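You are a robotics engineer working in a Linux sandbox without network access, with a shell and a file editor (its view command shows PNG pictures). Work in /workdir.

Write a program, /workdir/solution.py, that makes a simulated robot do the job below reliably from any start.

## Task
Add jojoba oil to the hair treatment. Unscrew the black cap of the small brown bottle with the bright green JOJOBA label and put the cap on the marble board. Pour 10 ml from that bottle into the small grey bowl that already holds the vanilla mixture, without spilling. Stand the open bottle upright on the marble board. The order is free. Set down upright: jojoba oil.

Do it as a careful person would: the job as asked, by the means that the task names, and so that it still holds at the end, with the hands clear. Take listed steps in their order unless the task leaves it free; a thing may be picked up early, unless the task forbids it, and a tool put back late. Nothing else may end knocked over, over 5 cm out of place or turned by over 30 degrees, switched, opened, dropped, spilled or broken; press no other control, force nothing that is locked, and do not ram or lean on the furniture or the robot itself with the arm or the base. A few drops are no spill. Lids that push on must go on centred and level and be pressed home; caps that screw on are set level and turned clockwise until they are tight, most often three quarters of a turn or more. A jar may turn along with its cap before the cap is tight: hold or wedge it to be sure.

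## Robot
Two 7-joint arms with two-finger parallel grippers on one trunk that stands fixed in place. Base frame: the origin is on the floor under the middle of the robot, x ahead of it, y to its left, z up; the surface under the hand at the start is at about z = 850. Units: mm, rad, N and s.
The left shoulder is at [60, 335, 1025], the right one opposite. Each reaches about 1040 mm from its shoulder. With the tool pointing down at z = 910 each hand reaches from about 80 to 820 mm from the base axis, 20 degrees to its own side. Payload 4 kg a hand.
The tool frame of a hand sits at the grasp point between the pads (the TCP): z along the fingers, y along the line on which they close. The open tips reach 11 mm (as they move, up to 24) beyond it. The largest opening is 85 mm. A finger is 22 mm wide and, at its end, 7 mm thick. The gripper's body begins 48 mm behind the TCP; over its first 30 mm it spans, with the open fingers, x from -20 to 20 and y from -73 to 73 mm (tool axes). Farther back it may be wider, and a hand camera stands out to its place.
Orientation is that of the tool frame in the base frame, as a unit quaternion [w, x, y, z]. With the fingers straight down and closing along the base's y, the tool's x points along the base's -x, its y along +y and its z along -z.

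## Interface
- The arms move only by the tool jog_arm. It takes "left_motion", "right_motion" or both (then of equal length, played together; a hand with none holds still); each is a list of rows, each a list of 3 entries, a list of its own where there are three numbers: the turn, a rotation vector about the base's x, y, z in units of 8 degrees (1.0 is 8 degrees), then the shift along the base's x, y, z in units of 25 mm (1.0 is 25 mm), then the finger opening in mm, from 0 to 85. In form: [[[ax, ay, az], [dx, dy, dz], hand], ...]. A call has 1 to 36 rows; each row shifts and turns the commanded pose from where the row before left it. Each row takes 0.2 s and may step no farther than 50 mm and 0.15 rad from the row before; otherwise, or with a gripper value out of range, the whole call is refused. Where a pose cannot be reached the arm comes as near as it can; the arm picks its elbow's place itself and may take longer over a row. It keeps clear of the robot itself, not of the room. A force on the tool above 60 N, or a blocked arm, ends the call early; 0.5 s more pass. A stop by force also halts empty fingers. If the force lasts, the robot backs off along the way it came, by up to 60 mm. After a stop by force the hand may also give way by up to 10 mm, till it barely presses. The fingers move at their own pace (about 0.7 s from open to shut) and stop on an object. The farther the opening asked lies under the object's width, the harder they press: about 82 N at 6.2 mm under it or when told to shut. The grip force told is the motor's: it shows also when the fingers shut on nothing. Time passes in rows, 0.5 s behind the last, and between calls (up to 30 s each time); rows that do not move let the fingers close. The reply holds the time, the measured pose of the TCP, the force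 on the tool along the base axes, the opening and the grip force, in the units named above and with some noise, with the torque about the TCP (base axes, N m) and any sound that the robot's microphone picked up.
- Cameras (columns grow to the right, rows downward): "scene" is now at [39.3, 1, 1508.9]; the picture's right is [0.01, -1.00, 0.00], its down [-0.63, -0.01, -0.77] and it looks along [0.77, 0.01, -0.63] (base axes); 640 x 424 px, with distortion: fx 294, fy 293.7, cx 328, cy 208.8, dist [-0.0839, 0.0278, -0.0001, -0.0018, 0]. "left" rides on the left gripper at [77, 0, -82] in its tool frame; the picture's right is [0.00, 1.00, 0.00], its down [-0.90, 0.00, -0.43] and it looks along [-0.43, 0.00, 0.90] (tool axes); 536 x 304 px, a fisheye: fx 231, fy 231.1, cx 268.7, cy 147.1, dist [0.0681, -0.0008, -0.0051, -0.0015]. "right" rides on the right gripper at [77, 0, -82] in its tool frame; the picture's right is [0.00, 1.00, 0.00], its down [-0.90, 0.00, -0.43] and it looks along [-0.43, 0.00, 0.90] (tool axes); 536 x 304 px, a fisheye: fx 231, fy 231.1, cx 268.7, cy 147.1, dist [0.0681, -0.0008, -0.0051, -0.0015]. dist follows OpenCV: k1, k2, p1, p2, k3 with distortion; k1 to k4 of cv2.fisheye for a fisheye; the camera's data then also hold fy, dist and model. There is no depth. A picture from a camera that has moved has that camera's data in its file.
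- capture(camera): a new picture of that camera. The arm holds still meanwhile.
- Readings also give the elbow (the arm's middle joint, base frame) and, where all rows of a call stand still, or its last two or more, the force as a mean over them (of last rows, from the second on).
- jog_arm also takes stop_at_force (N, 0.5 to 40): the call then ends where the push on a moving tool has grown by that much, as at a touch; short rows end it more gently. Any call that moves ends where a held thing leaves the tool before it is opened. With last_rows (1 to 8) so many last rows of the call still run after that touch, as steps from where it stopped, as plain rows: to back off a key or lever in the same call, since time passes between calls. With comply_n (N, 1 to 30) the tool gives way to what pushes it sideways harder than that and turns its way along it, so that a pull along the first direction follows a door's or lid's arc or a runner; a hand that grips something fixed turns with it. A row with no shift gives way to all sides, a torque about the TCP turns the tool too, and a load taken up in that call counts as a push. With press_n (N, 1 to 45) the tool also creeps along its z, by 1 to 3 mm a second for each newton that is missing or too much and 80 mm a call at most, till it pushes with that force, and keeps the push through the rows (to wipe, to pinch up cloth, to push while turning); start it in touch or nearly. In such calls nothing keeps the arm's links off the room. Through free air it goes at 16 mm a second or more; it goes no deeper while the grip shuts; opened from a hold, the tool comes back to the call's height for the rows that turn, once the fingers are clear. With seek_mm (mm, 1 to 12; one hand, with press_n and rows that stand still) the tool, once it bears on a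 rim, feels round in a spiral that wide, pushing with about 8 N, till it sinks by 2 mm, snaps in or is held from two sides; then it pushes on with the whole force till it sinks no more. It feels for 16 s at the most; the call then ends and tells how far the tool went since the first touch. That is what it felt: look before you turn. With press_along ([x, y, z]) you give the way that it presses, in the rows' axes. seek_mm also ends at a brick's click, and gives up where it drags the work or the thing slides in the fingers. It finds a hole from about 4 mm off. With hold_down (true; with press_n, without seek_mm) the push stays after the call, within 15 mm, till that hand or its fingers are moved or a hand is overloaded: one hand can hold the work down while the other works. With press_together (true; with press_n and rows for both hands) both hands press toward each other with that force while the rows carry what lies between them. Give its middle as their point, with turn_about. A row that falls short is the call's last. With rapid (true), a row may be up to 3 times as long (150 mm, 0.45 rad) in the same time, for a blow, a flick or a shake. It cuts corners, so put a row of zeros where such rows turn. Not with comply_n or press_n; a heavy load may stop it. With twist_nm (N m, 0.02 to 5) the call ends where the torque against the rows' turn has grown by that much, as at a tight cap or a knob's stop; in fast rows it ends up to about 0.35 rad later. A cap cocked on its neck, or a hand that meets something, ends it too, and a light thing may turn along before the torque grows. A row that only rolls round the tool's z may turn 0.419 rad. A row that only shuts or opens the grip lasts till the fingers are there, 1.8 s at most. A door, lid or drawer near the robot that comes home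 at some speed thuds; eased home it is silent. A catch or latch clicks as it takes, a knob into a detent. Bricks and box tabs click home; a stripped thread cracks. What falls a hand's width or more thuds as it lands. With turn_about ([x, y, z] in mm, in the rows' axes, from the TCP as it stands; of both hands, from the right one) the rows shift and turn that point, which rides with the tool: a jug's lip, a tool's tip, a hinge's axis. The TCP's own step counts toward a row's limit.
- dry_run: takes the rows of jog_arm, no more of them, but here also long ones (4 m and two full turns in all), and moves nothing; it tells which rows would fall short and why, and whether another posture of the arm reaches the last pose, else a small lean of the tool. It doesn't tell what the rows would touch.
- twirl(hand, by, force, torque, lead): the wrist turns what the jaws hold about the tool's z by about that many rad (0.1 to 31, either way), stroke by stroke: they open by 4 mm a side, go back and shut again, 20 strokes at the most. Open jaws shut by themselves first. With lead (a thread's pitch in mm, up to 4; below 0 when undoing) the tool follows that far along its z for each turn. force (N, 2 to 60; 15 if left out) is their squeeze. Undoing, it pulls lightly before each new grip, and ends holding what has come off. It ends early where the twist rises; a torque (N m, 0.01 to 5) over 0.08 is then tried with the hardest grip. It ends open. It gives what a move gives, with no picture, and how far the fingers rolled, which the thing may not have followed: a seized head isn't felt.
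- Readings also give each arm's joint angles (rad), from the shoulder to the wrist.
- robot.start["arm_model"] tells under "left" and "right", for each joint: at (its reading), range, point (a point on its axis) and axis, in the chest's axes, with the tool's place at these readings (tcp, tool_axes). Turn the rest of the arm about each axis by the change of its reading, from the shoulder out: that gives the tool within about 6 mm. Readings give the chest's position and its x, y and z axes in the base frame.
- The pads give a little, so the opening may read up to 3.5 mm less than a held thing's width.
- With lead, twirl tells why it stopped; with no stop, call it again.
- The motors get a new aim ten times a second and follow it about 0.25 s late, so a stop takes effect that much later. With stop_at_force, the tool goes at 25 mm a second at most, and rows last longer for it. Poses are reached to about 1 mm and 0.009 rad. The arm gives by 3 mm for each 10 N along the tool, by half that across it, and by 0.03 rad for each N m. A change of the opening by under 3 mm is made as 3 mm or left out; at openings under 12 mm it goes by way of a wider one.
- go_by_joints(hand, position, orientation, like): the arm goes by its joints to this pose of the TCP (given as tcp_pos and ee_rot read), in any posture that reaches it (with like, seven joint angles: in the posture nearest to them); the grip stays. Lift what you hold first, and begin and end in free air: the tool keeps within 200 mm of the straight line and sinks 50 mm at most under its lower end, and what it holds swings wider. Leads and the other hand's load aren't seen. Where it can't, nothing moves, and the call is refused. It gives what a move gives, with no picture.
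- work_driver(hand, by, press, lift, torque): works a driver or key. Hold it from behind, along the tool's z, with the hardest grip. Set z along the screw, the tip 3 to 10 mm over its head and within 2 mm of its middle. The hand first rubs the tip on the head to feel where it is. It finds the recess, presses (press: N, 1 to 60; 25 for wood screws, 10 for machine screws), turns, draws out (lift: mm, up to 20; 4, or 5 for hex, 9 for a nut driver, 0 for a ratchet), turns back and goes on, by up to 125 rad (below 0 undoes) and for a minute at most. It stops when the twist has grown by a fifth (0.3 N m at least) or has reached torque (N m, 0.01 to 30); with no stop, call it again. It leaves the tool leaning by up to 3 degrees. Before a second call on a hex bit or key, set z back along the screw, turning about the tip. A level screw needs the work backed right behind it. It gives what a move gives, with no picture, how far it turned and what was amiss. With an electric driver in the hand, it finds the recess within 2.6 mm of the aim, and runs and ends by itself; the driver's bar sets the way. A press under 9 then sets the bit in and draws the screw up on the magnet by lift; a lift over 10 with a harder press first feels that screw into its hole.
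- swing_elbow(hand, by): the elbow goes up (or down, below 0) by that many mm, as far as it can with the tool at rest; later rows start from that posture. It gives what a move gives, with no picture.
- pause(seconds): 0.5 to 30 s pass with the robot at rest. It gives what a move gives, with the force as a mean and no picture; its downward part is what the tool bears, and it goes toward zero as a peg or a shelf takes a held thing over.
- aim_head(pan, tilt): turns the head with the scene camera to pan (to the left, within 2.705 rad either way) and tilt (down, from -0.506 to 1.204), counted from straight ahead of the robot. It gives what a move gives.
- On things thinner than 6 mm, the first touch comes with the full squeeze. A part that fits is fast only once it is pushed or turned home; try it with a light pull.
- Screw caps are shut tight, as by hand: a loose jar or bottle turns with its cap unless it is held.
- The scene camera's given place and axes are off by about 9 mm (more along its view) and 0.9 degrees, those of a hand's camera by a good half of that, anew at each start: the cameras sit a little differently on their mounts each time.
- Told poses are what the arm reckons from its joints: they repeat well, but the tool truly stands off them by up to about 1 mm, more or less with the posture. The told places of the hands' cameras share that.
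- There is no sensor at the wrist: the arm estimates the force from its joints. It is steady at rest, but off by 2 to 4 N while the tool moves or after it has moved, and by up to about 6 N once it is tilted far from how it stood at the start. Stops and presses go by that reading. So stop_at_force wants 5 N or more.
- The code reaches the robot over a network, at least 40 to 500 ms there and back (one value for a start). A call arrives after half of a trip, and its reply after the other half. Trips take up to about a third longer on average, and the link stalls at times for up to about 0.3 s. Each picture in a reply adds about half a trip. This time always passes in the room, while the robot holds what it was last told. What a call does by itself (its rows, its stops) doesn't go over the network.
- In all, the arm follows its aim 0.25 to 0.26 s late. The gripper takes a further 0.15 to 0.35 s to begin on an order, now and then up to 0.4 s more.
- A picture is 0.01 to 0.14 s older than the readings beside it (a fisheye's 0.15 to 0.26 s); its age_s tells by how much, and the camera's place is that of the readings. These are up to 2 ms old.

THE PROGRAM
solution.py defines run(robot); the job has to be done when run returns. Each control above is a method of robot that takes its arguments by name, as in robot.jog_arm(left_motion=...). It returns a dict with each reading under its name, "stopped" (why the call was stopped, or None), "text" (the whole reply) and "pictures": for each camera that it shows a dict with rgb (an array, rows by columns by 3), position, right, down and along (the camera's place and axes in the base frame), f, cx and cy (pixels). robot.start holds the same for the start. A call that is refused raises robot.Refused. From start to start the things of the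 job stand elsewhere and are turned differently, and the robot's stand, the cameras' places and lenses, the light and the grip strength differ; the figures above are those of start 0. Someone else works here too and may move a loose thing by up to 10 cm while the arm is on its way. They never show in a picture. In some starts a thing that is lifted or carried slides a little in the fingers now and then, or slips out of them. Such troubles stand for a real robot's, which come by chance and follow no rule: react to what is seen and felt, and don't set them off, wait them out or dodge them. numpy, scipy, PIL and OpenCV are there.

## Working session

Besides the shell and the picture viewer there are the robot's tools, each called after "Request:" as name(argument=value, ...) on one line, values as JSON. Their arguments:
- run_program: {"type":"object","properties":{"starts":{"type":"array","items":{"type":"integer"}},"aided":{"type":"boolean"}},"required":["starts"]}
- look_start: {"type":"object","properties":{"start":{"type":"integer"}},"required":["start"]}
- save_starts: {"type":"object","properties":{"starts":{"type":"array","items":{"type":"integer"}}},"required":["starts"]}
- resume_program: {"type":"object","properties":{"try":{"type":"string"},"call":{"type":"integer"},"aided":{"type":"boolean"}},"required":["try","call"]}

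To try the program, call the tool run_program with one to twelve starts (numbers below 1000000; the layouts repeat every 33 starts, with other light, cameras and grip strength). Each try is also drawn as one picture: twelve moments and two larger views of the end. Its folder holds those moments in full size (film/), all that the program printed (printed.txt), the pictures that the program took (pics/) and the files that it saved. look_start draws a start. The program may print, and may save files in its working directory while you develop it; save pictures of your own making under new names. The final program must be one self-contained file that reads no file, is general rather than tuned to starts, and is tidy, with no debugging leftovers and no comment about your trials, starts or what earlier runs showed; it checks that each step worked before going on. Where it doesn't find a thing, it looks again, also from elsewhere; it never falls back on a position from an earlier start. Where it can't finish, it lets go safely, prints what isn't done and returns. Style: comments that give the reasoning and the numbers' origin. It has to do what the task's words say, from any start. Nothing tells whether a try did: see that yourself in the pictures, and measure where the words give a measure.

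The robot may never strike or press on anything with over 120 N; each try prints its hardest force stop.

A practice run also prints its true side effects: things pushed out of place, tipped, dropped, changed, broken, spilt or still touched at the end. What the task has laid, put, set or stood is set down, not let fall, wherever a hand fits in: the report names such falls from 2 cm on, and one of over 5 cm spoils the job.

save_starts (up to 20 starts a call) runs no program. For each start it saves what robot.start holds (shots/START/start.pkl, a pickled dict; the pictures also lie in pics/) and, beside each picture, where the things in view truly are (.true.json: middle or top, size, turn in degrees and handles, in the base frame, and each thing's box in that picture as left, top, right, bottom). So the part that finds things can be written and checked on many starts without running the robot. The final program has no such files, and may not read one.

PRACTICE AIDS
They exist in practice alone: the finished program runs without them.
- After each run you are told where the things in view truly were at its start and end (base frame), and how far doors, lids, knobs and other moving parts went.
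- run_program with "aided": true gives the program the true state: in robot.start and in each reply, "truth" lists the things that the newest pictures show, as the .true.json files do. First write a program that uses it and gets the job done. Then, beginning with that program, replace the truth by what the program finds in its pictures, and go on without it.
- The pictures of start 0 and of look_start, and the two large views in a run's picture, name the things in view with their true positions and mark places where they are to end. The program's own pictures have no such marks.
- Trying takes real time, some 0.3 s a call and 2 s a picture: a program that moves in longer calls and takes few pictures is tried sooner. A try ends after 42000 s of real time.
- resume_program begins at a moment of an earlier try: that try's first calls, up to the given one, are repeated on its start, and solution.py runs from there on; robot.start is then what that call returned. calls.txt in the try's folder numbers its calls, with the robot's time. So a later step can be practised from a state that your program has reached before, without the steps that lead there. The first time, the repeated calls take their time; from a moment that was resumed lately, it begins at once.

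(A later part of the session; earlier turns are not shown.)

```bash
cd /workdir && cat src/d_shape.py src/e_arm.py
```

```text
# ------------------------------------------------------------------------------------------------------ keeping clear

def block(xs, ys, zs, step=12):
    sides = [np.linspace(a, b, int(np.ceil(abs(b - a) / step)) + 1) for a, b in (xs, ys, zs)]
    return np.stack(np.meshgrid(*sides), -1).reshape(-1, 3)


def tube(radius, low, high, step):
    heights = np.linspace(low, high, int(np.ceil((high - low) / step)) + 1)
    return np.vstack([circle(radius, height, max(8, int(2 * np.pi * radius / step))) for height in heights])


def hand_points(opening):
    """Points on the fingers, their links, the palm, the wrist and the camera, in the tool frame."""
    tip, pad = np.interp(opening, [0, 33, 60, 85], [24, 23, 19, 11]), opening / 2
    link = np.linspace((0, pad + 30, tip - 45), (0, 67, np.interp(opening, [33, 85], [-75, -92])), 6)
    finger = np.vstack([block((-11, 11), (pad, pad + 8), (tip - 38, tip), 8),
                        block((-11, 11), (pad + 13, pad + 13), (tip - 38, tip - 6), 8),
                        link, link + (15, 0, 0), link - (15, 0, 0)])
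    return np.vstack([finger, finger * (1, -1, 1), block((-20, 20), (-42, 42), (-100, -48), 20),
                      tube(37, -255, -103, 18), tube(50, -350, -270, 25), block((-55, -55), (-16, 16), (-119, -83)),
                      block((62, 96), (-15, 15), (-116, -85), 17), block((50, 79), (-46, 46), (-165, -143), 23)])


BOTTLE_POINTS = np.vstack([tube(17, 0, 58, 8), tube(10, 68, MOUTH, 8)])
# The cap sits at the very fingertips, its open side 25 mm beyond the tool's point.
CAP_REACH = 25
CAP_POINTS = tube(CAP_RADIUS, CAP_REACH - CAP_HEIGHT, CAP_REACH, 7)


def placed(poses, points):
    return np.vstack([place + points @ axes.T for place, axes in poses])


def gap(aside, above):
    """The least distance to a standing thing, of points that lie so far beside it and so far above its top."""
    return np.where((aside > 0) & (above > 0), np.hypot(aside, above), np.maximum(aside, above)).min()


def clearance(poses, points, obstacles):
    cloud = placed(poses, points)
    return min(obstacle.gap(cloud) for obstacle in obstacles)


class Round:
    """A round thing, by its radius at some heights."""

    def __init__(self, centre, heights, radii):
        self.centre, self.heights, self.radii = centre, heights, radii

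    def aside(self, points):
        return apart(points, self.centre) - np.interp(points[..., 2], self.heights, self.radii)

    def gap(self, points):
        return gap(self.aside(points), points[:, 2] - self.heights[-1])

    def hides(self, eye, points):
        """Which of the points lie at or behind the thing as seen from `eye`."""
        rays, heights = eye - points, np.linspace(points[..., 2].min(), self.heights[-1], 12)
        return np.any([self.aside(points + rays * (z - points[..., 2:]) / rays[..., 2:]) < 5 for z in heights], 0)


class Cloud:
    """A thing given by points on its surface, which may come 8 mm nearer between them."""

    def __init__(self, points):
        self.tree = KDTree(points)

    def gap(self, points):
        return self.tree.query(points, distance_upper_bound=50)[0].min() - 8


def bowl_at(centre):
    return Round(centre, (BOARD, RIM), (30, 38))


def funnel_at(centre):
    return Round(centre, (950, FUNNEL_TOP - 6, FUNNEL_TOP), (17, 36, 47))  # The rim has a tab on one side.


def bottle_at(foot):
    return Round(foot, foot[2] + np.array([56, 68, CAP_TOP]), (17, 12, 12))


class Board:
    """The marble board, with maps of how far each point is from its edge and from the low things on it."""
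    CELL, HALF = 2, 320

    def __init__(self, centre, yaw, view):
        self.put(centre, yaw)
        outline, dark = (filled(polygon, len(self.cells), self.CELL) for polygon in (BOARD_OUTLINE, DARK_HALF))
        hole = apart(self.cells, centre + self.axes @ at_height(BOARD_HOLE, 0)) < BOARD_HOLE[2]
        self.from_edge = self.distance_to(~outline | hole)
        # A spoon or a dropper is a feature narrower than 22 mm, which the marble's broad shades and shadows are not.
        # The thresholds lie just over the grain of each half.
        plan = ndimage.gaussian_filter(sample(view.light, view.project(self.cells)), 1)
        busy = ndimage.gaussian_filter(ndimage.grey_closing(plan, 11) - ndimage.grey_opening(plan, 11), 1)
        clutter = (busy > np.where(self.distance_to(dark) < 10, 0.32, 0.125)) & (self.from_edge > 12)
        self.from_clutter = self.distance_to(clutter | hole)

    def put(self, centre, yaw):
        self.centre, self.axes = centre, turned(UP, yaw)
        self.cells = centre + grid((0, 0, 0), self.HALF, self.CELL) @ self.axes.T

    def distance_to(self, region):
        return ndimage.distance_transform_edt(~region) * self.CELL

    def read(self, layer, points):
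        pixels = (((points - self.centre) @ self.axes)[..., :2] + self.HALF) / self.CELL
        return sample(layer, pixels[None])[0]

    def margin(self, points):
        """How far inside the edge the points lie; 0 off the board."""
        return self.read(self.from_edge, points)

    def gap(self, points):
        return gap(self.read(self.from_clutter, points), points[:, 2] - (BOARD + 26))  # The spoon is 21 mm high.

    def spots(self):
        """Places 12 mm apart with room for the bottle, and how safe each is.

        A bright handle can vanish against the white marble, so distance from clutter counts up to 80 mm.
        """
        cells, edge, clutter = (layer[::6, ::6] for layer in (self.cells, self.from_edge, self.from_clutter))
        free = np.minimum(edge, clutter) >= 25
        return zip(cells[free], np.minimum(edge[free], 45) + np.minimum(clutter[free], 80) / 2)


# ------------------------------------------------------------------------------------------------------------ an arm

# Postures with the elbow high and the wrist far from its stops while the hand's camera is on top.
POSTURE = {"left": [0.0, 0.1, 0.0, 1.4, 0.0, 1.4, 0.95], "right": [1.1, 0.4, -0.1, 1.8, -1.3, -0.9, 0.8]}
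# The wrist joint lies 310 mm behind the tool's point and can be 250 to 725 mm from the shoulder (arm model).
WRIST_BEHIND, WRIST_NEAREST, WRIST_FARTHEST = 310, 250, 725


class Arm:
    def __init__(self, robot, side, readings):
        """`readings` is shared by both arms, since a move of one can shift the other a little."""
        self.robot, self.side, self.readings = robot, side, readings
        self.opening = 85.0  # As last commanded.
        self.load = None  # The width of what the fingers hold.
        self.clue = None  # Where the thing that this hand deals with was last seen or held.
        self.mount, self.mount_share = fit_mount(View(robot.start["pictures"][side]))

    @property
    def holds(self):
        return self.load is not None

    @property
    def width(self):
        return self.readings[self.side + "_gripper_width"]

    @property
    def place(self):
        return np.array(self.readings[self.side + "_tcp_pos"], float)

    @property
    def pose(self):
        w, x, y, z = self.readings[self.side + "_ee_rot"]
        return self.place, Rotation.from_quat([x, y, z, w]).as_matrix()

    def look(self):
        view = View(self.robot.capture(camera=self.side)["pictures"][self.side])
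        if self.width > 84 and self.mount_share < 0.85:  # The fingers had a dark ground so far.
            self.mount, self.mount_share = max(fit_mount(view), (self.mount, self.mount_share), key=lambda fit: fit[1])
        return view.remount(self.mount)

    def wrist(self, pose):
        return pose[0] - WRIST_BEHIND * pose[1][:, 2] - SHOULDER[self.side]

    def reaches(self, poses):
        """A quick estimate for planning; can_follow asks the robot."""
        return all(WRIST_NEAREST < np.linalg.norm(self.wrist(pose)) < WRIST_FARTHEST for pose in poses)

    def drawn_in(self, pose):
        """The pose, moved level toward the shoulder as far as it takes to reach it."""
        wrist = self.wrist(pose)
        room = np.sqrt(max((WRIST_FARTHEST - 1) ** 2 - wrist[2] ** 2, 0))
        return shifted(pose, min(room - apart(wrist, 0), 0) * level(bearing(wrist)))

    def rows(self, poses, step, turn):
        stations = [self.pose, *along(self.pose, poses, step, turn)]
        return [[(Rotation.from_matrix(b[1] @ a[1].T).as_rotvec(degrees=True) / 8).tolist(),
                 ((b[0] - a[0]) / 25).tolist(), float(self.opening)] for a, b in zip(stations, stations[1:])]

    def can_follow(self, poses):
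        try:
            return "fall short" not in self.robot.dry_run(**{self.side + "_motion": self.rows(poses, 1000, 60)})["text"]
        except self.robot.Refused:
            return False

    def call(self, control, **arguments):
        """Give the robot an order that moves this arm; return why it stopped early, or an empty text."""
        try:
            reply = getattr(self.robot, control)(**arguments)
        except self.robot.Refused as refusal:
            raise Trouble(f"the {self.side} arm refused a move: {refusal}") from refusal
        self.readings.update(reply)
        stopped = reply["stopped"] or ("out of reach" if "out of reach" in reply["text"] else "")
        if self.holds:
            self.clue = self.place
            # The fingers are told to go at least 5 mm under their load's width, so they close in when it is gone.
            if "left the tool" in stopped or self.width < self.load - 3.5:
                self.load = None
                raise Trouble(f"what the {self.side} hand held has slipped out")
        return stopped

    def go(self, *poses, step=25, turn=6, **options):
        """Move through `poses` in rows of 0.2 s and at most `step` mm and `turn` degrees."""
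        rows = self.rows(poses, step, turn)
        for first in range(0, len(rows), 36):
            stopped = self.call("jog_arm", **{self.side + "_motion": rows[first:first + 36]}, **options)
            if "as much as was asked" in stopped:
                return
            if stopped:
                raise Trouble(f"the {self.side} arm {stopped}")

    def grip(self, opening):
        self.load, self.opening = None, opening
        self.go(self.pose)

    def swing_to(self, pose):
        """Go by the joints from one high pose to another, which also renews the arm's posture."""
        place, axes = self.drawn_in(pose)
        x, y, z, w = Rotation.from_matrix(axes).as_quat().tolist()
        stopped = self.call("go_by_joints", hand=self.side, position=place.tolist(), orientation=[w, x, y, z],
                            like=POSTURE[self.side])
        if stopped:
            raise Trouble(f"the {self.side} arm {stopped}")

    def touch_down(self, pose, slack):
        """Lower the load until it rests, which has to be within `slack` mm of the height of `pose`."""
        self.go(shifted(pose, (slack + 4) * UP), step=10)
        for _ in range(2):  # The estimated force can jump as a move begins, so an early stop is tried again.
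            self.go(shifted(pose, -(slack + 6) * UP), step=1, stop_at_force=6)
            height = self.place[2] - pose[0][2]
            if abs(height) <= slack:
                return
        raise Trouble(f"the {self.side} hand's load came to rest {height:.0f} mm off the surface")
```

```bash
cd /workdir && sed -n 1,330p src/f_job.py
```

```text
# ------------------------------------------------------------------------------------------------------------ the job

# The right hand in the frame of the bottle's foot (x is the hand's heading). The pads take the straight part of the
# glass; pointing 20 degrees down keeps the wrist above the things on the board.
SIDE_GRIP = 34 * UP - 8 * facing(0, 20)[:, 2], facing(0, 20)
# Each hand waits on its own side, out of the other's way. From OVERVIEW the right one sees all the table in reach.
REST = {"left": (np.array([430.0, 360, 1150]), facing(-50, 90)), "right": (np.array([430.0, -400, 1150]), facing(0, 45))}
OVERVIEW = np.array([500.0, -170, 1200]), facing(0, 45)
HIGH = FUNNEL_TOP + 110  # A swing by the joints may sink by 50 mm, and the fingers reach 24 mm farther down.
ASIDES = (-30, 10, -60, 40)  # The sides to look from, counted from the line of the shoulder to the thing.
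TILTS = np.array([0, 15, 30, 45, 55, 65, 75, 85, 95, 105.0])


class Pour:
    """A way to pour: the bottle leans to one `side` of the hand's heading and turns about its lip, over the bowl."""

    def __init__(self, job, heading, side, heights):
        self.job, self.bowl, self.heading, self.side, self.heights = job, job.bowl, heading, side, heights
        # With the bottle upright the wrist bends by 55 degrees at most; the rest of the heading comes with the tilt.
        straight = bearing(self.bowl - SHOULDER["right"])
        self.first_heading = np.clip(heading, straight - 55, straight + 55)

    def pose(self, tilt, height=None):
        """The hand's pose with the lip at `height` over the rim, 8 mm short of the middle as the stream curves."""
        height = np.interp(tilt, TILTS, self.heights) if height is None else height
        heading = np.interp(tilt, (0, 55), (self.first_heading, self.heading))
        toward = level(heading + self.side)
        tilted = turned(np.cross(UP, toward), tilt)
        lip = at_height(self.bowl, RIM + height) - 8 * toward
        return self.job.holding(lip - tilted @ (MOUTH * UP + LIP_RADIUS * toward), heading, tilted)

    def raise_over(self, obstacles, points, room, below_tilt, step):
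        """Raise the lip until hand and bottle keep `room` mm from the obstacles; it never climbs as the tilt grows."""
        for index in np.flatnonzero(TILTS < below_tilt):
            for self.heights[index] in self.heights[index] + np.arange(0, 160, step):
                if clearance([self.pose(TILTS[index])], points, obstacles) >= room:
                    break
        self.heights = np.maximum.accumulate(self.heights[::-1])[::-1]


class Job:
    def __init__(self, robot):
        readings = dict(robot.start)
        self.left, self.right = Arm(robot, "left", readings), Arm(robot, "right", readings)
        self.board = self.bowl = self.funnel = None
        self.bottle = self.cap = None  # Where each was seen to stand; None while it is held or has to be looked for.
        self.home = None  # The bottle's foot and the hand's heading when it was first taken.
        self.grip = SIDE_GRIP
        self.tried = []  # Spots of the board where something has been lowered.
        self.opened, self.poured = False, None
        self.tilt, self.end_tilt = 55.0, None  # The steepest tilt so far, and the one that gives the dose.
        labels = (spot_label(View(picture), TABLE) for picture in robot.start["pictures"].values())
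        self.right.clue = next((foot for foot in labels if foot is not None), at_height(OVERVIEW[0], TABLE))

    # Planning

    def holding(self, foot, heading, tilted=np.eye(3)):
        axes = tilted @ turned(UP, heading)
        return foot + axes @ self.grip[0], axes @ self.grip[1]

    def held_bottle(self):
        place, axes = self.right.pose
        return place - axes @ self.grip[1].T @ self.grip[0], axes @ self.grip[1].T

    def note_grip(self, foot, axes):
        self.grip = (self.right.place - foot) @ axes, axes.T @ self.right.pose[1]

    def points(self, arm):
        if not arm.holds:
            return hand_points(arm.opening)
        load = CAP_POINTS if arm is self.left else (BOTTLE_POINTS - self.grip[0]) @ self.grip[1]
        return np.vstack([hand_points(arm.load), load])

    def tall_things(self):
        return [bowl_at(self.bowl), funnel_at(self.funnel)] + ([] if self.bottle is None else [bottle_at(self.bottle)])

    def obstacles(self, arm):
        other = self.right if arm is self.left else self.left
        return [self.board, Cloud(placed([other.pose], self.points(other))), *self.tall_things()]

    def on_board(self, foot):
        return foot is not None and self.board.margin(foot) > 10

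    def free_spots(self):
        taken = self.tried + ([] if self.cap is None else [self.cap])
        return [spot for spot in self.board.spots() if all(apart(spot[0], other) > 50 for other in taken)]

    def route(self, arm, end):
        """Up, across and down to `end`: the lowest such way with 15 mm to spare, since a load may slip; or None."""
        points, things, rises = self.points(arm), self.obstacles(arm), range(0, 221, 20)
        at_ends = clearance([arm.pose, end], points, things)
        for first, last in sorted(itertools.product(rises, rises), key=sum):
            way = [arm.drawn_in(shifted(arm.pose, first * UP)), arm.drawn_in(shifted(end, last * UP)), end]
            if placed(way[:2], points)[:, 2].min() < BOARD + 38:  # Above anything that lies about, seen or not.
                continue
            across, steep = along(way[0], way[1:2], 15, 4), along(arm.pose, way[:1], 15, 4) + along(way[1], [end], 15, 4)
            if (arm.reaches(across) and clearance([way[0], *across], points, things) >= 15
                    and clearance(steep, points, things) >= min(at_ends - 2, 10)):
                return way
        return None

    def choose(self, arm, plans):
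        """The best feasible one of `plans` (merit, poses, label): its label, and the way to the first of its poses."""
        plans = sorted(plans, key=lambda plan: -plan[0])
        for _, poses, label in plans[:6] + plans[6::max(len(plans) // 12, 1)]:  # Neighbours tend to fail alike.
            way = self.route(arm, poses[0])
            if way and arm.can_follow(way + poses[1:]):
                return label, way
        raise Trouble(f"there is no clear way for the {arm.side} hand")

    def cap_plans(self, spots, asides, rise):
        """Poses of the left hand with the cap at one of `spots`. It leans only where it can't reach upright."""
        points, things = hand_points(50), self.obstacles(self.left)
        for (spot, merit), pitch, aside in itertools.product(spots, (90, 80, 70, 62, 56, 50, 46), asides):
            axes = facing(bearing(spot - SHOULDER["left"]) + aside, pitch)
            pose = spot - CAP_REACH * axes[:, 2] + CAP_RADIUS * np.cos(np.radians(pitch)) * UP, axes
            if self.left.reaches([pose, shifted(pose, 40 * UP)]) and (room := clearance([pose], points, things)) > 3:
                above = self.left.drawn_in(shifted(pose, rise * UP))
                yield min(room, 25) + 0.3 * pitch + merit - 0.05 * abs(aside), [above, pose], (spot, pose)

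    def bottle_plans(self):
        points, opened, things = self.points(self.right), hand_points(60), self.obstacles(self.right)
        for (spot, safety), aside in itertools.product(self.free_spots(), range(-75, 76, 15)):
            heading = bearing(spot - SHOULDER["right"]) + aside
            pose = self.holding(spot, heading)
            if self.right.reaches([pose, shifted(pose, 100 * UP)]):
                room = min(clearance([pose], points, things), clearance([pose], opened, things))
                if room > 3:
                    merit = min(room, 22) + 0.15 * safety - 0.05 * abs(aside)
                    yield merit, [shifted(pose, 40 * UP), pose], (spot, heading)

    def pour_plans(self):
        """Leaning 65 degrees off the heading is mostly a roll of the wrist and keeps the bowl in the camera's view."""
        points, funnel = self.points(self.right), [funnel_at(self.funnel)]
        low_things = Round(self.bowl, (BOARD, BOARD + 29), (1000, 1000))
        for side in (65, -65):
            lowest = Pour(self, 0, side, np.full(len(TILTS), 20.0))
            lowest.raise_over([bowl_at(self.bowl), low_things], points, 7, below_tilt=180, step=2)
            straight = bearing(self.bowl - SHOULDER["right"]) - bearing(lowest.pose(88)[1][:, 2])
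            for aside in range(-80, 81, 5):
                pour = Pour(self, straight + aside, side, lowest.heights.copy())
                pour.raise_over(funnel, points, 20, below_tilt=55, step=10)
                poses = [pour.pose(tilt) for tilt in range(0, 106, 5)]
                if self.right.reaches(poses) and (room := clearance(poses, points, funnel)) >= 8:
                    merit = min(room, 35) - 0.15 * abs(aside) - 0.05 * pour.heights[0]
                    yield merit, [pour.pose(tilt) for tilt in TILTS], pour

    # Looking

    def view_of(self, target, aside):
        """A picture from 430 mm off and 55 degrees up, with `target` above the middle, clear of the fingers."""
        heading = bearing(target - SHOULDER["right"]) + aside
        camera = at_height(target, BOARD) - 430 * facing(heading, 55)[:, 2]
        with contextlib.suppress(Trouble):  # If the arm can't get there, the next side may do.
            self.right.swing_to((camera - facing(heading, 44) @ CAMERA_AT, facing(heading, 44)))
        return self.right.look()

    def see_bottle(self, view):
        """The upright bottle: where its green shows, or, as the label's sides are white, where it was last."""
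        label = spot_label(view, BOARD)
        label = label if self.on_board(label) else spot_label(view, TABLE)
        last = at_height(self.right.clue, BOARD if self.on_board(self.right.clue) else TABLE)
        self.right.clue = last if label is None else label
        return fit_standing(view, self.right.clue, not self.opened)

    def see_cap(self, views, reach):
        return find_cap(views, self.left.clue, reach, self.board, self.tall_things())

    def follow_things(self, view):
        """Keep up with a bowl or funnel that someone has moved; return whether the bowl shows."""
        bowl, funnel = follow(find_bowl, view, self.bowl), follow(find_funnel, view, self.funnel)
        if bowl is not None and apart(bowl, self.bowl) > 15:
            score, centre, yaw = find_board([view])
            if score > BOARD_SHOWS and apart(centre, self.board.centre) < 130:
                self.board.put(centre, yaw)
        self.bowl = self.bowl if bowl is None else bowl
        self.funnel = self.funnel if funnel is None or apart(funnel, self.funnel) < 15 else funnel
        return bowl is not None

    def watch_bottle(self):
        """A picture of the held bottle. The fit is good to 1 mm, so an end that is 2.5 mm off has slid."""
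        view, frame, ends = self.right.look(), self.held_bottle(), np.outer((0, MOUTH), UP)
        seen = fit_held(view, frame)
        if seen is not None and np.linalg.norm(placed([seen], ends) - placed([frame], ends), axis=1).max() > 2.5:
            self.note_grip(*seen)
        return view

    # Steps

    def survey(self):
        """Find the board and what stands on it, in two views at a time."""
        self.left.swing_to(REST["left"])
        self.right.swing_to(OVERVIEW)
        views = [self.right.look()]
        centre, funnel = find_board(views)[1], (0, None)
        for aside in ASIDES:
            target, views = centre, [views[-1], self.view_of(centre, aside)]
            board_score, centre, yaw = find_board(views)
            bowl_score, bowl = find_bowl(views, centre, 220)
            funnel = max(find_funnel(views, centre, 220), funnel, key=lambda fit: fit[0])
            found = board_score > BOARD_SHOWS and apart(centre, target) < 100 and bowl_score > RING_SHOWS
            if found and (funnel[0] > RING_SHOWS or aside == ASIDES[-1]):
                self.board, self.bowl, self.funnel = Board(centre, yaw, views[-1]), bowl, funnel[1]
                return
        raise Trouble("the marble board with the bowl does not show")

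    def locate_bottle(self):
        for aside in ASIDES:
            self.bottle = self.see_bottle(self.view_of(self.right.clue, aside))
            if self.bottle is not None:
                return
        raise Trouble("no upright jojoba bottle shows")

    def locate_cap(self):
        """Search as far as it may have rolled. Only what lies on the surface shows at one place from two sides."""
        for views in itertools.pairwise(self.view_of(self.left.clue, aside) for aside in ASIDES):
            self.cap = self.see_cap(views, reach=250)
            if self.cap is not None:
                return
        raise Trouble("the cap does not show")

    def take_bottle(self):
        """Close in from behind, looking on the way. The first stop is above a bottle that was moved meanwhile."""
        def approach():
            grasp, stops = self.holding(foot, heading), ((200, 90), (90, 70), (20, 70), (0, 0))
            return [shifted(grasp, rise * UP - back * level(heading)) for rise, back in stops]

        right, foot, self.bottle, self.grip = self.right, self.bottle, None, SIDE_GRIP
        for aside in (-30, -15, -40, 0, -55, 15, 30, 45):
            heading = bearing(foot - SHOULDER["right"]) + aside
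            far, *way = approach()
            if right.reaches(way) and clearance(along(far, way, 20, 5), hand_points(85), self.obstacles(right)) >= 15:
                right.swing_to(far)
                if right.can_follow(way):
                    break
        else:
            raise Trouble("there is no clear way to the bottle")
        for stop in (1, 2):
            right.go(approach()[stop])
            was, foot = foot, self.see_bottle(right.look())
            if foot is None or apart(foot, was) > 20:
                raise Trouble("the bottle is no longer at its place")
        right.go(approach()[3], step=12)
        right.grip(0)
        if not 29 < right.width < 37:  # The glass is 33 mm across, and the pads give.
            raise Trouble("the bottle is not in the fingers")
        right.load, self.home = right.width, self.home or (foot, heading)
        foot = fit_standing(right.look(), foot, not self.opened)
        if foot is not None:
            self.note_grip(foot, turned(UP, heading))

    def unscrew(self):
        """The right hand holds the bottle still on the table. The left one, turned away from it, works the cap."""
        left, (foot, frame) = self.left, self.held_bottle()
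        axes = facing(bearing(frame[:, 0]) - 50, 90)
        left.opening = 40
        left.go((foot + 200 * UP, axes), step=40)
        left.go((foot + (CAP_TOP + 10) * UP, axes), step=15)
        for _ in range(12):
            # One twirl is kept to 100 degrees, or the left camera would swing round into the right hand.
            if "come off" in left.call("twirl", hand="left", by=-1.75, lead=-3, force=30, torque=1.5):
                break
            left.grip(34)
            left.go((left.place, axes), turn=22)
        else:
            raise Trouble("the cap does not come off")
        left.load, left.opening, self.opened = 2 * CAP_RADIUS, 2 * CAP_RADIUS - 5, True
        left.go(shifted(left.pose, 35 * UP), step=8)
        left.go((left.place, axes), turn=10)

    def put_cap(self):
        left = self.left
        spots = [(spot, 0.3 * safety - 0.03 * apart(spot, left.place)) for spot, safety in self.free_spots()]
        (spot, pose), way = self.choose(left, self.cap_plans(spots, (0, -30, 30), rise=40))
        left.go(*way)
        self.tried.append(spot)
        left.touch_down(pose, slack=10)
        left.grip(50)
        self.withdraw(left)

    def take_cap(self):
        """Pick up a cap that has slipped out of the fingers."""
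        left, cap, self.cap = self.left, self.cap, None
        left.clue = cap
        self.right.swing_to(REST["right"])
        (_, pose), way = self.choose(left, self.cap_plans([(cap, 0)], range(-90, 91, 15), rise=100))
        left.go(*way)
        seen = self.see_cap([left.look()], reach=20)
        if seen is None:
            raise Trouble("the cap is no longer at its place")
        pose = shifted(pose, seen - cap + UP)  # The tips stay 2 mm off the surface.
        left.opening = 50
        left.go(shifted(pose, 35 * UP))
        left.go(pose, step=6)
        left.grip(0)
        if not 12 < left.width < 28:  # On its side it may be held by its ends, 15 mm apart.
            raise Trouble("the cap is not in the fingers")
        left.load = left.width
        left.go(shifted(pose, 40 * UP), step=8)

    def pour(self):
        right, view = self.right, self.watch_bottle()
        if self.cap is None and is_capped(view, self.held_bottle()[0]):
            self.opened = False
            raise Trouble("the cap has dropped back on the bottle")
        pour, way = self.choose(right, self.pour_plans())
        right.go(way[0], step=10)
        right.go(*way[1:], step=20, turn=4)
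        self.watch_bottle()
        try:
            self.sight_bowl(pour)
            self.dose(pour)
        finally:
            if right.holds:
                self.tilt_to(pour, 0, turn=4)

    def tilt_to(self, pour, tilt, turn, wait=0):
        """Tilt at `turn` degrees a row, stand still for `wait` rows, and look."""
        now = np.degrees(np.arccos(min(self.held_bottle()[1][2, 2], 1)))
        tilts = [*np.linspace(now, tilt, int(abs(tilt - now) // 8) + 2)[1:], *[tilt] * wait]
        self.right.go(*map(pour.pose, tilts), step=15, turn=turn)
        return self.watch_bottle()

    def sight_bowl(self, pour):
        """At 45 degrees the oil is still in the bottle, and the camera looks past the neck into the bowl."""
        view, farther = self.tilt_to(pour, 45, turn=4), [100 * UP, 100 * UP - 100 * level(pour.heading)]
        while not self.follow_things(view):
            if not farther:
```

```bash
cd /workdir && sed -n 331,800p src/f_job.py; cat src/z_dev.py src/x_drop.py
```

```text
                raise Trouble("the bowl does not show")
            self.right.go(self.right.drawn_in(shifted(pour.pose(45), farther.pop(0))), step=15)
            view = self.right.look()
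        if apart(self.bowl, pour.bowl) > 15:
            raise Trouble("the bowl has been moved")
        pour.bowl = self.bowl

    def dose(self, pour):
        """Feel for the tilt at which the oil starts to run, which depends on the filling, and go on from there."""
        while self.end_tilt is None:
            # The bottle's shoulder holds the oil back until near level, so that is where the steps are finest.
            self.tilt += 5 if self.tilt < 70 else 2.5 if self.tilt < 77 else 1
            if self.tilt > TILTS[-1]:
                raise Trouble("no oil runs out")
            view = self.tilt_to(pour, self.tilt, turn=2, wait=4)
            if is_wet(view, self.bowl):
                self.end_tilt = self.tilt + (DOSE - measure_oil(view, self.bowl)) / ML_PER_DEGREE
        for _ in range(3):
            self.tilt_to(pour, self.tilt, turn=2)
            while self.tilt < min(self.end_tilt, TILTS[-1]):
                # Half a degree a second keeps the stream thin; it takes 3 s to die away.
                self.tilt = min(self.tilt + 3, self.end_tilt)
                self.tilt_to(pour, self.tilt, turn=0.1, wait=15 * (self.tilt == self.end_tilt))
            amount = measure_oil(self.tilt_to(pour, 55, turn=3, wait=10), self.bowl)
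            if amount > DOSE - 1.5:  # The puddle tells the amount to about 1 ml.
                break
            self.end_tilt += (DOSE - amount) / ML_PER_DEGREE
        self.poured = amount

    def put_bottle(self):
        right = self.right
        (spot, heading), way = self.choose(right, self.bottle_plans())
        right.go(*way, step=20, turn=4)
        self.watch_bottle()
        self.tried.append(spot)
        right.touch_down(self.holding(spot, heading), slack=6)
        right.grip(60)
        self.rise(right)

    def set_aside(self, arm):
        """The last resort: the bottle goes back to where it stood, the cap on the table beside that."""
        foot, heading = self.home
        beside = foot + 90 * level(90) + CAP_REACH * UP, REST["left"][1]
        way = self.route(arm, shifted(beside if arm is self.left else self.holding(foot, heading), 30 * UP))
        if way:
            arm.go(*way, step=20, turn=4)

    def rise(self, arm):
        """Take an opened hand up out of the things, straight or first back, whichever has more room."""
        def crowding(way):
            return sum(max(15 - clearance([pose], points, things), 0) ** 2 for pose in along(arm.pose, way, 10, 5))

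        points, things, axes = self.points(arm), self.obstacles(arm), arm.pose[1]
        behind = -level(bearing(axes[:, 0] + axes[:, 2]))
        firsts = [arm.place + up * UP + back * behind for up, back in ((60, 0), (30, 50), (50, 100))]
        first, top = min(([arm.drawn_in((place, axes)), arm.drawn_in((at_height(place, max(place[2], HIGH)), axes))]
                          for place in firsts), key=crowding)
        arm.go(first, step=10)
        arm.go(top)
        arm.grip(85)

    def withdraw(self, arm):
        """Let go safely and return to rest. What is still between the fingers is first lowered until it bears."""
        if arm.width > arm.opening + 3:
            arm.load = None
            for _ in range(2):
                arm.go((at_height(arm.place, TABLE + 20), arm.pose[1]), step=2, stop_at_force=6)
        if arm.opening < 50:
            arm.grip(np.clip(arm.width + 28, 50, 85))
        if arm.place[2] < HIGH - 10 or arm.opening < 85:
            self.rise(arm)
            if arm is self.left and self.opened and self.cap is None:
                view = arm.look()
                self.follow_things(view)
                self.cap = self.see_cap([view], reach=50)
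        arm.swing_to(REST[arm.side])

    def next_step(self):
        if self.board is None:
            return self.survey
        if self.left.holds:
            return self.put_cap
        if self.right.holds:
            return self.unscrew if not self.opened else self.pour if self.poured is None else self.put_bottle
        if self.bottle is None:
            return self.locate_bottle
        if self.poured is None or not self.on_board(self.bottle):
            return self.take_bottle
        if self.cap is None:
            return self.locate_cap
        # A cap that came to the board by a fall is taken up again and set down properly.
        if not self.on_board(self.cap) or self.left.clue[2] > BOARD + CAP_REACH + 20:
            return self.take_cap
        return None

    def undone(self):
        parts = {"unscrew the cap": self.opened, "put the cap on the board": self.on_board(self.cap),
                 f"pour {DOSE:.0f} ml": self.poured is not None and abs(self.poured - DOSE) < 2.5,
                 "stand the bottle on the board": self.on_board(self.bottle)}
        return [part for part, done in parts.items() if not done]


def attempt(step, *arguments):
    try:
        step(*arguments)
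    except Trouble as trouble:
        print(f"{step.__name__}: {trouble}")
        return False
    return True


def run(robot):
    job, tries = Job(robot), collections.Counter()
    arms = job.left, job.right
    while (step := job.next_step()) and tries[step] < 5:
        tries[step] += 1
        if not attempt(step):
            for arm in arms:
                if not arm.holds and not attempt(job.withdraw, arm):
                    attempt(job.withdraw, arm)
    for arm in arms:
        if arm.holds:
            attempt(job.set_aside, arm)
            attempt(job.withdraw, arm)
    if job.poured is not None:
        print(f"The puddle shows {job.poured:.1f} ml of oil.")
    print("Not done, or not seen to be: " + ", ".join(job.undone()) + "." if job.undone() else "All is done.")


import pickle as _pickle, traceback as _tb, sys as _sys
_NOTES = []
class _Logged:
    def __init__(s, robot):
        s._r = robot; s.start = robot.start; s.Refused = robot.Refused; s.log = [("start", "", {}, robot.start)]
    def __getattr__(s, name):
        def call(**k):
            f = _sys._getframe(1); names = []
            while f:
                if f.f_code.co_name not in ("go", "grip", "look", "call", "attempt", "wrapped", "can_follow", "swing_to", "run", "<module>", "<genexpr>", "<listcomp>", "<lambda>") and f.f_code.co_filename == _sys._getframe(0).f_code.co_filename: names.append(f.f_code.co_name)
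                f = f.f_back
            tag = ">".join(names[::-1])
            try: r = getattr(s._r, name)(**k)
            except s.Refused as e:
                _NOTES.append((len(s.log), "refused", tag, str(e))); raise
            s.log.append((name, tag, k, r))
            if name == "dry_run" and "short" in r["text"]: _NOTES.append((len(s.log), "dry", tag, r["text"][:300]))
            return r
        return call
def _spy(owner, name):
    f = getattr(owner, name) if owner else globals()[name]
    def wrapped(*a, **k):
        r = f(*a, **k); _NOTES.append((len(_R.log), name, r if name not in ("note_grip", "choose") else (a[0].grip if name == "note_grip" else (r[1], r[0] if not isinstance(r[0], Pour) else (r[0].heading, r[0].side, r[0].heights))))); return r
    wrapped.__name__ = name
    setattr(owner, name, wrapped) if owner else globals().__setitem__(name, wrapped)
for _n in "find_board find_bowl find_funnel spot_label fit_standing fit_held is_capped find_cap is_wet measure_oil".split(): _spy(None, _n)
for _n in "note_grip choose".split(): _spy(Job, _n)
_run = run
_JOBS = []
_init = Job.__init__
def _keep(s, robot): _JOBS.append(s); _init(s, robot)
Job.__init__ = _keep
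def epilogue(robot, job): pass
def run(robot):
    global _R
    _R = r = _Logged(robot)
    try:
        _run(r)
        j = _JOBS[0]
        print("oil", [round(float(n[2]), 1) for n in _NOTES if n[1] == "measure_oil"], "end", j.end_tilt and round(j.end_tilt, 1), "regrips", sum(n[1] == "note_grip" for n in _NOTES) - 1,
              "dry", sum(n[1] == "dry" for n in _NOTES), "refused", sum(n[1] == "refused" for n in _NOTES))
        epilogue(r, j)
    except Exception: print(_tb.format_exc()[-900:])
    finally:
        _pickle.dump(r.log, open("log.pkl", "wb")); _pickle.dump(_NOTES, open("notes.pkl", "wb"))

def resumed(robot):
    global _R
    _R = r = _Logged(robot)
    r.start = dict(robot.start); r.start["pictures"] = {h: robot.capture(camera=h)["pictures"][h] for h in ("left", "right")}
    r.log[0] = ("start", "", {}, r.start)
    return r, Job(r)
def true_cap(r):
    for n, t, k, rep in r.log[::-1]:
        c = [x for x in rep.get("truth") or [] if x["name"] == "bottle cap" and x["centre"][2] < 900]
        if c: return c[0]
def run(robot):
    r, j = resumed(robot); rng = np.random.default_rng(1); left = j.left
    try:
        j.right.swing_to(REST["right"])
        c = np.array([645., 30, 875]); home = np.array([500., 130, TABLE])
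        for k in range(16):
            left.opening = 85; left.go(left.drawn_in((at_height(c, 1080), facing(-40, 90))), step=40)
            left.look(); t = true_cap(r); c = np.array(t["centre"]); base = TABLE if c[2] < 866 else BOARD
            for pose in ((at_height(c, base + 125) - 40 * level(-40), facing(-40, 90)), (at_height(c, base + 125), facing(-40, 62)), (at_height(c, base + 125), facing(-40, 90))):
                left.go(left.drawn_in(pose), step=40); left.look()
            print(k, t["centre"], t["size"], t["tilt"], t["yaw"])
            h = -40
            left.opening = 50; left.go((at_height(c, base + 60), facing(h, 90))); left.go((at_height(c, base + 26), facing(h, 90)), step=8); left.grip(10)
            left.go(left.drawn_in((at_height(c, 980), facing(h, 90))))
            height, lean = rng.uniform(30, 100), rng.uniform(0, 25) if k % 2 else rng.uniform(25, 45)
            a = home + [rng.uniform(-20, 20), 0, 25 + height]; left.go((a + [0, 70, 0], facing(-40, 90 - lean)))
            left.opening = 40; left.go((a + [0, -30, 0], facing(-40, 90 - lean)), step=20); print("  drop", round(height), round(lean), "width", left.width)
            robot.pause(seconds=2); c = a
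    except Exception: print(_tb.format_exc()[-600:])
    finally: _pickle.dump(r.log, open("log.pkl", "wb"))
```

```bash
cd /workdir && cat dv.py ed.py t44.py && ls tries 2>/dev/null | tail -30; ls | head -80
```

```text
import pickle,numpy as np,cv2,functools,glob,json
for _f in 'a_head b_view c_find d_shape e_arm f_job'.split(): exec(compile(open(f'src/{_f}.py').read(),_f,'exec'))
def toolpose(r,h):
    w,x,y,z=r[h+'_ee_rot']; return np.array(r[h+'_tcp_pos'],float),Rotation.from_quat([x,y,z,w]).as_matrix()
@functools.lru_cache(2)
def load(run_): return pickle.load(open(f'runs/{run_}/log.pkl','rb'))
@functools.lru_cache(None)
def mount(run,h): return fit_mount(View(load(run)[0][3]['pictures'][h]))[0] if h!='scene' else np.zeros(6)
def frames(run,cam='right',pref=''):
    out=[]; last=None; T={}
    for i,(name,tag,k,r) in enumerate(load(run)):
        if 'left_tcp_pos' in r: last=r
        for t in r.get('truth') or []:
            if t['name']=='bottle cap' and (t['size'][0]>24 or t['centre'][1]>250): continue
            T[t['name']]=t
        if name=='capture' and k['camera']==cam and tag.startswith(pref):
            v=View(r['pictures'][cam],mount(run,cam)); v.i,v.tag,v.last,v.T,v.run=i,tag,last,dict(T),run; v.tool=toolpose(last,cam) if cam!='scene' else None; v.fresh=[t['name'] for t in r.get('truth') or []]; out.append(v)
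    return out
def bgr(v,g=1): return (255*(v.rgb.clip(0,255)/255)**g).astype(np.uint8)[:,:,::-1].copy()
def sheet(ims,cols,out='tmp/m.png'):
    h=max(i.shape[0] for i in ims);w=max(i.shape[1] for i in ims);rows=(len(ims)+cols-1)//cols
    M=np.zeros((rows*h,cols*w,3),np.uint8)
    for k,i in enumerate(ims): M[k//cols*h:k//cols*h+i.shape[0],k%cols*w:k%cols*w+i.shape[1]]=i
    cv2.imwrite(out,M)
def label(im,t): cv2.putText(im,str(t),(4,14),0,.45,(0,0,255),1); return im
def dots(im,uv,c=(0,0,255),s=1,o=(0,0)):
    for u in np.reshape(uv,(-1,2)):
        if np.isfinite(u).all() and abs(u).max()<5000: cv2.circle(im,(int((u[0]-o[0]+.5)*s),int((u[1]-o[1]+.5)*s)),1,c,-1)
    return im
def inhand(v):
    t=v.T['jojoba oil bottle']; return ((np.array(t['centre'])-v.tool[0])@v.tool[1]).round(1),t['tilt']

import os
RUNS=[r for r in sorted(os.listdir('runs')) if r[:3] in('011','012')]
def truth0(run):
    T={}
    for n,tag,k,r in load(run):
        for t in r.get('truth') or []: T.setdefault(t['name'],t)
    return T
def sub(f,a,b,n=1):
    f='/workdir/src/'+f; s=open(f).read(); assert s.count(a)==n or (n==0 and s.count(a)),(f,a,s.count(a)); open(f,'w').write(s.replace(a,b))
def between(f,a,b,new):
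    f='/workdir/src/'+f; s=open(f).read(); i=s.index(a); j=s.index(b,i) if b else len(s); open(f,'w').write(s[:i]+new+s[j:])
from dv import *
F=frames('017_start55','left')
def tc(v):
    r=load(v.run)[v.i][3]; return [x for x in r['truth'] if x['name']=='bottle cap' and x['centre'][2]<900][0]
for k in (0,12,2,4,1,3,11,14):
    out=''
    for v in F[4*k:4*k+4:2]+[F[4*k+3]]:
        t=tc(v); C=np.array(t['centre']); foot=at_height(C,TABLE if C[2]<866 else BOARD); cells=grid(foot+7*UP,40,2); s,p=peak(black_spots(v,cells),cells)
        c,g,d,b=fit_cap(v,at_height(p,foot[2])); out+=f' | spot {s:.2f} {apart(p,C):.0f} e{apart(c.foot,C):.0f} up{int(c.upright)} ax{c.axis} g{g:.0f} {d:.2f}/{b:.2f}'
    print(k,t['tilt'],(t['yaw']+90)%180,out)
out=[]
for r in sorted(os.listdir('runs')):
    if r[:3] not in('013','014'): continue
    N=[n for n in pickle.load(open(f'runs/{r}/notes.pkl','rb')) if n[1]=='find_cap' and n[2] is not None]
    for n in N:
        v=[v for v in frames(r,'left') if v.i==n[0]-1]
        if v: c,g,d,b=fit_cap(v[0],n[2]); out.append(f'{r[-2:]} up{int(c.upright)} ax{c.axis} g{g:.0f} {d:.2f}/{b:.2f}')
for r in RUNS:
    L=[v for v in frames(r,'left') if v.tag.startswith('put_cap')]
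    if len(L)>1 and r not in('012_start8','012_start12'):
        c,g,d,b=fit_cap(L[1],at_height(L[1].T['bottle cap']['centre'],BOARD)); out.append(f'{r[-2:]} up{int(c.upright)} ax{c.axis} g{g:.0f} {d:.2f}/{b:.2f}')
print(' | '.join(out))
__pycache__
base.py
build.sh
calls.py
cam.py
dv.py
ed.py
exp1.py
exp2.py
exp3.py
exp4.py
exp5.py
exp6.py
geo.py
mont.py
notes.py
old
pics
runs
shots
show.py
solution.py
src
start0
t1.py
t10.py
t11.py
t12.py
t13.py
t14.py
t15.py
t16.py
t17.py
t18.py
t19.py
t2.py
t20.py
t21.py
t22.py
t23.py
t24.py
t25.py
t26.py
t27.py
t28.py
t29.py
t3.py
t30.py
t31.py
t32.py
t33.py
t34.py
t35.py
t36.py
t37.py
t38.py
t39.py
t4.py
t40.py
t41.py
t42.py
t43.py
t44.py
t5.py
t6.py
t7.py
t8.py
t9.py
tab.py
tmp
vis.py
```

```bash
cd /workdir && python t44.py 2>&1 | tail -12; cat t37.py; cat notes.py calls.py
```

```text
0 0 36.0  | spot 1.27 4 e3 up1 axNone g19 1.00/0.66 | spot 1.26 4 e2 up1 axNone g16 1.00/0.67 | spot 1.23 2 e2 up1 axNone g18 0.86/0.63
12 0 122.0  | spot 1.35 0 e3 up1 axNone g21 0.94/0.70 | spot 1.46 2 e3 up1 axNone g16 1.00/0.70 | spot 1.37 2 e2 up1 axNone g21 0.91/0.67
2 180 95.0  | spot 1.98 3 e2 up0 axNone g3 1.00/0.80 | spot 2.01 2 e3 up0 axNone g1 1.00/0.74 | spot 1.99 3 e3 up0 axNone g2 1.00/0.74
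4 180 94.0  | spot 2.03 3 e3 up0 axNone g2 1.00/0.78 | spot 2.01 3 e3 up0 axNone g1 1.00/0.74 | spot 1.99 2 e3 up0 axNone g2 1.00/0.75
1 91 113.0  | spot 1.29 4 e3 up1 axNone g27 0.97/0.72 | spot 1.37 4 e2 up0 ax114 g18 0.73/1.00 | spot 1.34 4 e2 up1 axNone g24 0.93/0.89
3 91 141.0  | spot 1.29 4 e3 up0 ax138 g23 0.82/0.83 | spot 1.39 2 e3 up0 ax138 g18 0.70/0.97 | spot 1.26 6 e4 up1 axNone g26 0.93/0.85
11 91 131.0  | spot 1.33 6 e3 up1 axNone g22 0.90/0.80 | spot 1.32 0 e2 up0 ax132 g21 0.70/0.99 | spot 1.34 4 e2 up1 axNone g20 0.93/0.88
14 91 139.0  | spot 1.29 6 e4 up1 axNone g27 0.93/0.78 | spot 1.35 2 e2 up0 ax138 g19 0.68/0.97 | spot 1.27 6 e2 up1 axNone g25 0.92/0.86
33 up1 axNone g23 0.99/0.69 | 46 up1 axNone g25 0.86/0.67 | 47 up0 axNone g3 0.85/0.78 | 48 up1 axNone g24 0.88/0.68 | 49 up1 axNone g21 0.68/0.48 | 50 up1 axNone g24 0.72/0.56 | 51 up0 axNone g3 0.68/0.53 | 51 up0 axNone g4 1.00/0.87 | 52 up1 axNone g22 0.89/0.68 | 53 up1 axNone g22 0.95/0.67 | 54 up1 axNone g23 0.91/0.71 | 55 up1 axNone g24 0.93/0.68 | 56 up1 axNone g19 0.82/0.56 | t1 up1 axNone g29 0.92/0.70 | 12 up1 axNone g28 0.95/0.71 | 14 up1 axNone g21 0.48/0.44 | t0 up1 axNone g19 0.84/0.61 | 10 up1 axNone g27 0.91/0.69 | t2 up1 axNone g26 0.92/0.71 | t3 up1 axNone g23 0.96/0.70 | t4 up1 axNone g24 0.92/0.71 | t5 up1 axNone g25 0.95/0.69 | t6 up1 axNone g20 0.81/0.60 | t7 up1 axNone g21 0.79/0.54
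# offline planner check
from dv import *
import time
class Fake:
    def __init__(s,r): s.start=load(r)[0][3]
def setpose(arm,pose):
    arm.aim=pose; x,y,z,w=Rotation.from_matrix(pose[1]).as_quat(); arm.reply={**arm.reply,arm.side+'_tcp_pos':pose[0],arm.side+'_ee_rot':[w,x,y,z]}
Arm.can_follow=lambda s,p:True
for r in RUNS:
    T=truth0(r); B=T['marble board']; bc=at_height(B['centre'],BOARD)
    j=Job(Fake(r)); sv=[v for v in frames(r) if v.tag.startswith('survey')]
    j.board=Board(bc,B['yaw'],sv[1]); j.bowl=at_height(T['small mixing bowl']['centre'],RIM-1); j.funnel=bc+turned(UP,B['yaw'])@[101.1,-91.4,0]
    J=at_height(T['jojoba oil bottle']['centre'],TABLE); h=bearing(J-SHOULDER['right'])-30
    setpose(j.right,j.holding(J,h)); j.right.load=32; setpose(j.left,(J+134*UP,facing(h-50,90))); j.left.load=22.6
    loc=lambda q:((q-bc)@j.board.axes)[:2].round().astype(int)
    t=time.time()
    spots=[(spot, 0.3*safety-0.03*apart(spot,j.left.aim[0])) for spot,safety in j.free_spots()]
    P=list(j.cap_plans(spots,(0,-30,30),40)); (spot,pose),way=j.choose(j.left,P); j.tried.append(spot)
    out=f'{r[2:]:10} cap {len(P)} {loc(spot)} p{np.degrees(np.arcsin(-pose[1][2,2])):.0f} z{way[0][0][2]:.0f},{way[1][0][2]:.0f} {time.time()-t:.0f}s'
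    setpose(j.left,REST['left']); j.left.load=None; t=time.time()
    P=list(j.pour_plans()); pour,way=j.choose(j.right,P)
    out+=f' |pour {len(P)} m{max(p[0] for p in P):.0f} h{pour.heading:.0f} {pour.side} H{pour.heights[0]:.0f} z{way[0][0][2]:.0f},{way[1][0][2]:.0f} {time.time()-t:.0f}s'
    setpose(j.right,pour.pose(0)); t=time.time()
    P=list(j.bottle_plans()); (spot,hd),way=j.choose(j.right,P)
    out+=f' |put {len(P)} m{max(p[0] for p in P):.0f} {loc(spot)} h{hd:.0f} z{way[0][0][2]:.0f},{way[1][0][2]:.0f} {time.time()-t:.0f}s'
    print(out)
print(pour.heights)
import pickle,sys,numpy as np
from scipy.spatial.transform import Rotation
def fmt(x):
    if isinstance(x,np.ndarray) and x.shape==(3,3): return 'R'+str(Rotation.from_matrix(x).as_euler('ZYX',degrees=True).round(1).tolist())
    if isinstance(x,np.ndarray): return str(x.round(1).tolist())
    if isinstance(x,(tuple,list)): return '('+' '.join(map(fmt,x))+')'
    if isinstance(x,(float,np.floating)): return f'{x:.2f}'
    return str(x)
if __name__=='__main__':
    N=pickle.load(open(f'runs/{sys.argv[1]}/notes.pkl','rb')); skip=sys.argv[2].split(',') if len(sys.argv)>2 else ['fit_held','is_wet','choose']
    for n in N:
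        if n[1] not in skip: print(n[0]-1,n[1],fmt(n[2:])[:220])
import pickle,sys,numpy as np
from scipy.spatial.transform import Rotation
L=pickle.load(open(f'runs/{sys.argv[1]}/log.pkl','rb')); a,b=int(sys.argv[2]),int(sys.argv[3])
for i,(n,t,k,r) in enumerate(L):
    if not a<=i<=b: continue
    if n in('capture','dry_run'): print(i,n[:3],t,k.get('camera','')); continue
    h='left' if 'left_motion' in k or k.get('hand')=='left' else 'right'
    w,x,y,z=r[h+'_ee_rot']; R=Rotation.from_quat([x,y,z,w]).as_matrix(); d=R[:,0]+R[:,2]
    print(i,n[:3],t,h[0],r[h+'_tcp_pos'],f"h{np.degrees(np.arctan2(d[1],d[0])):.0f} p{np.degrees(np.arcsin(-R[2,2])):.0f} w{r[h+'_gripper_width']} F{r[h+'_wrist_force']}",(r['stopped'] or '')[:60])
```

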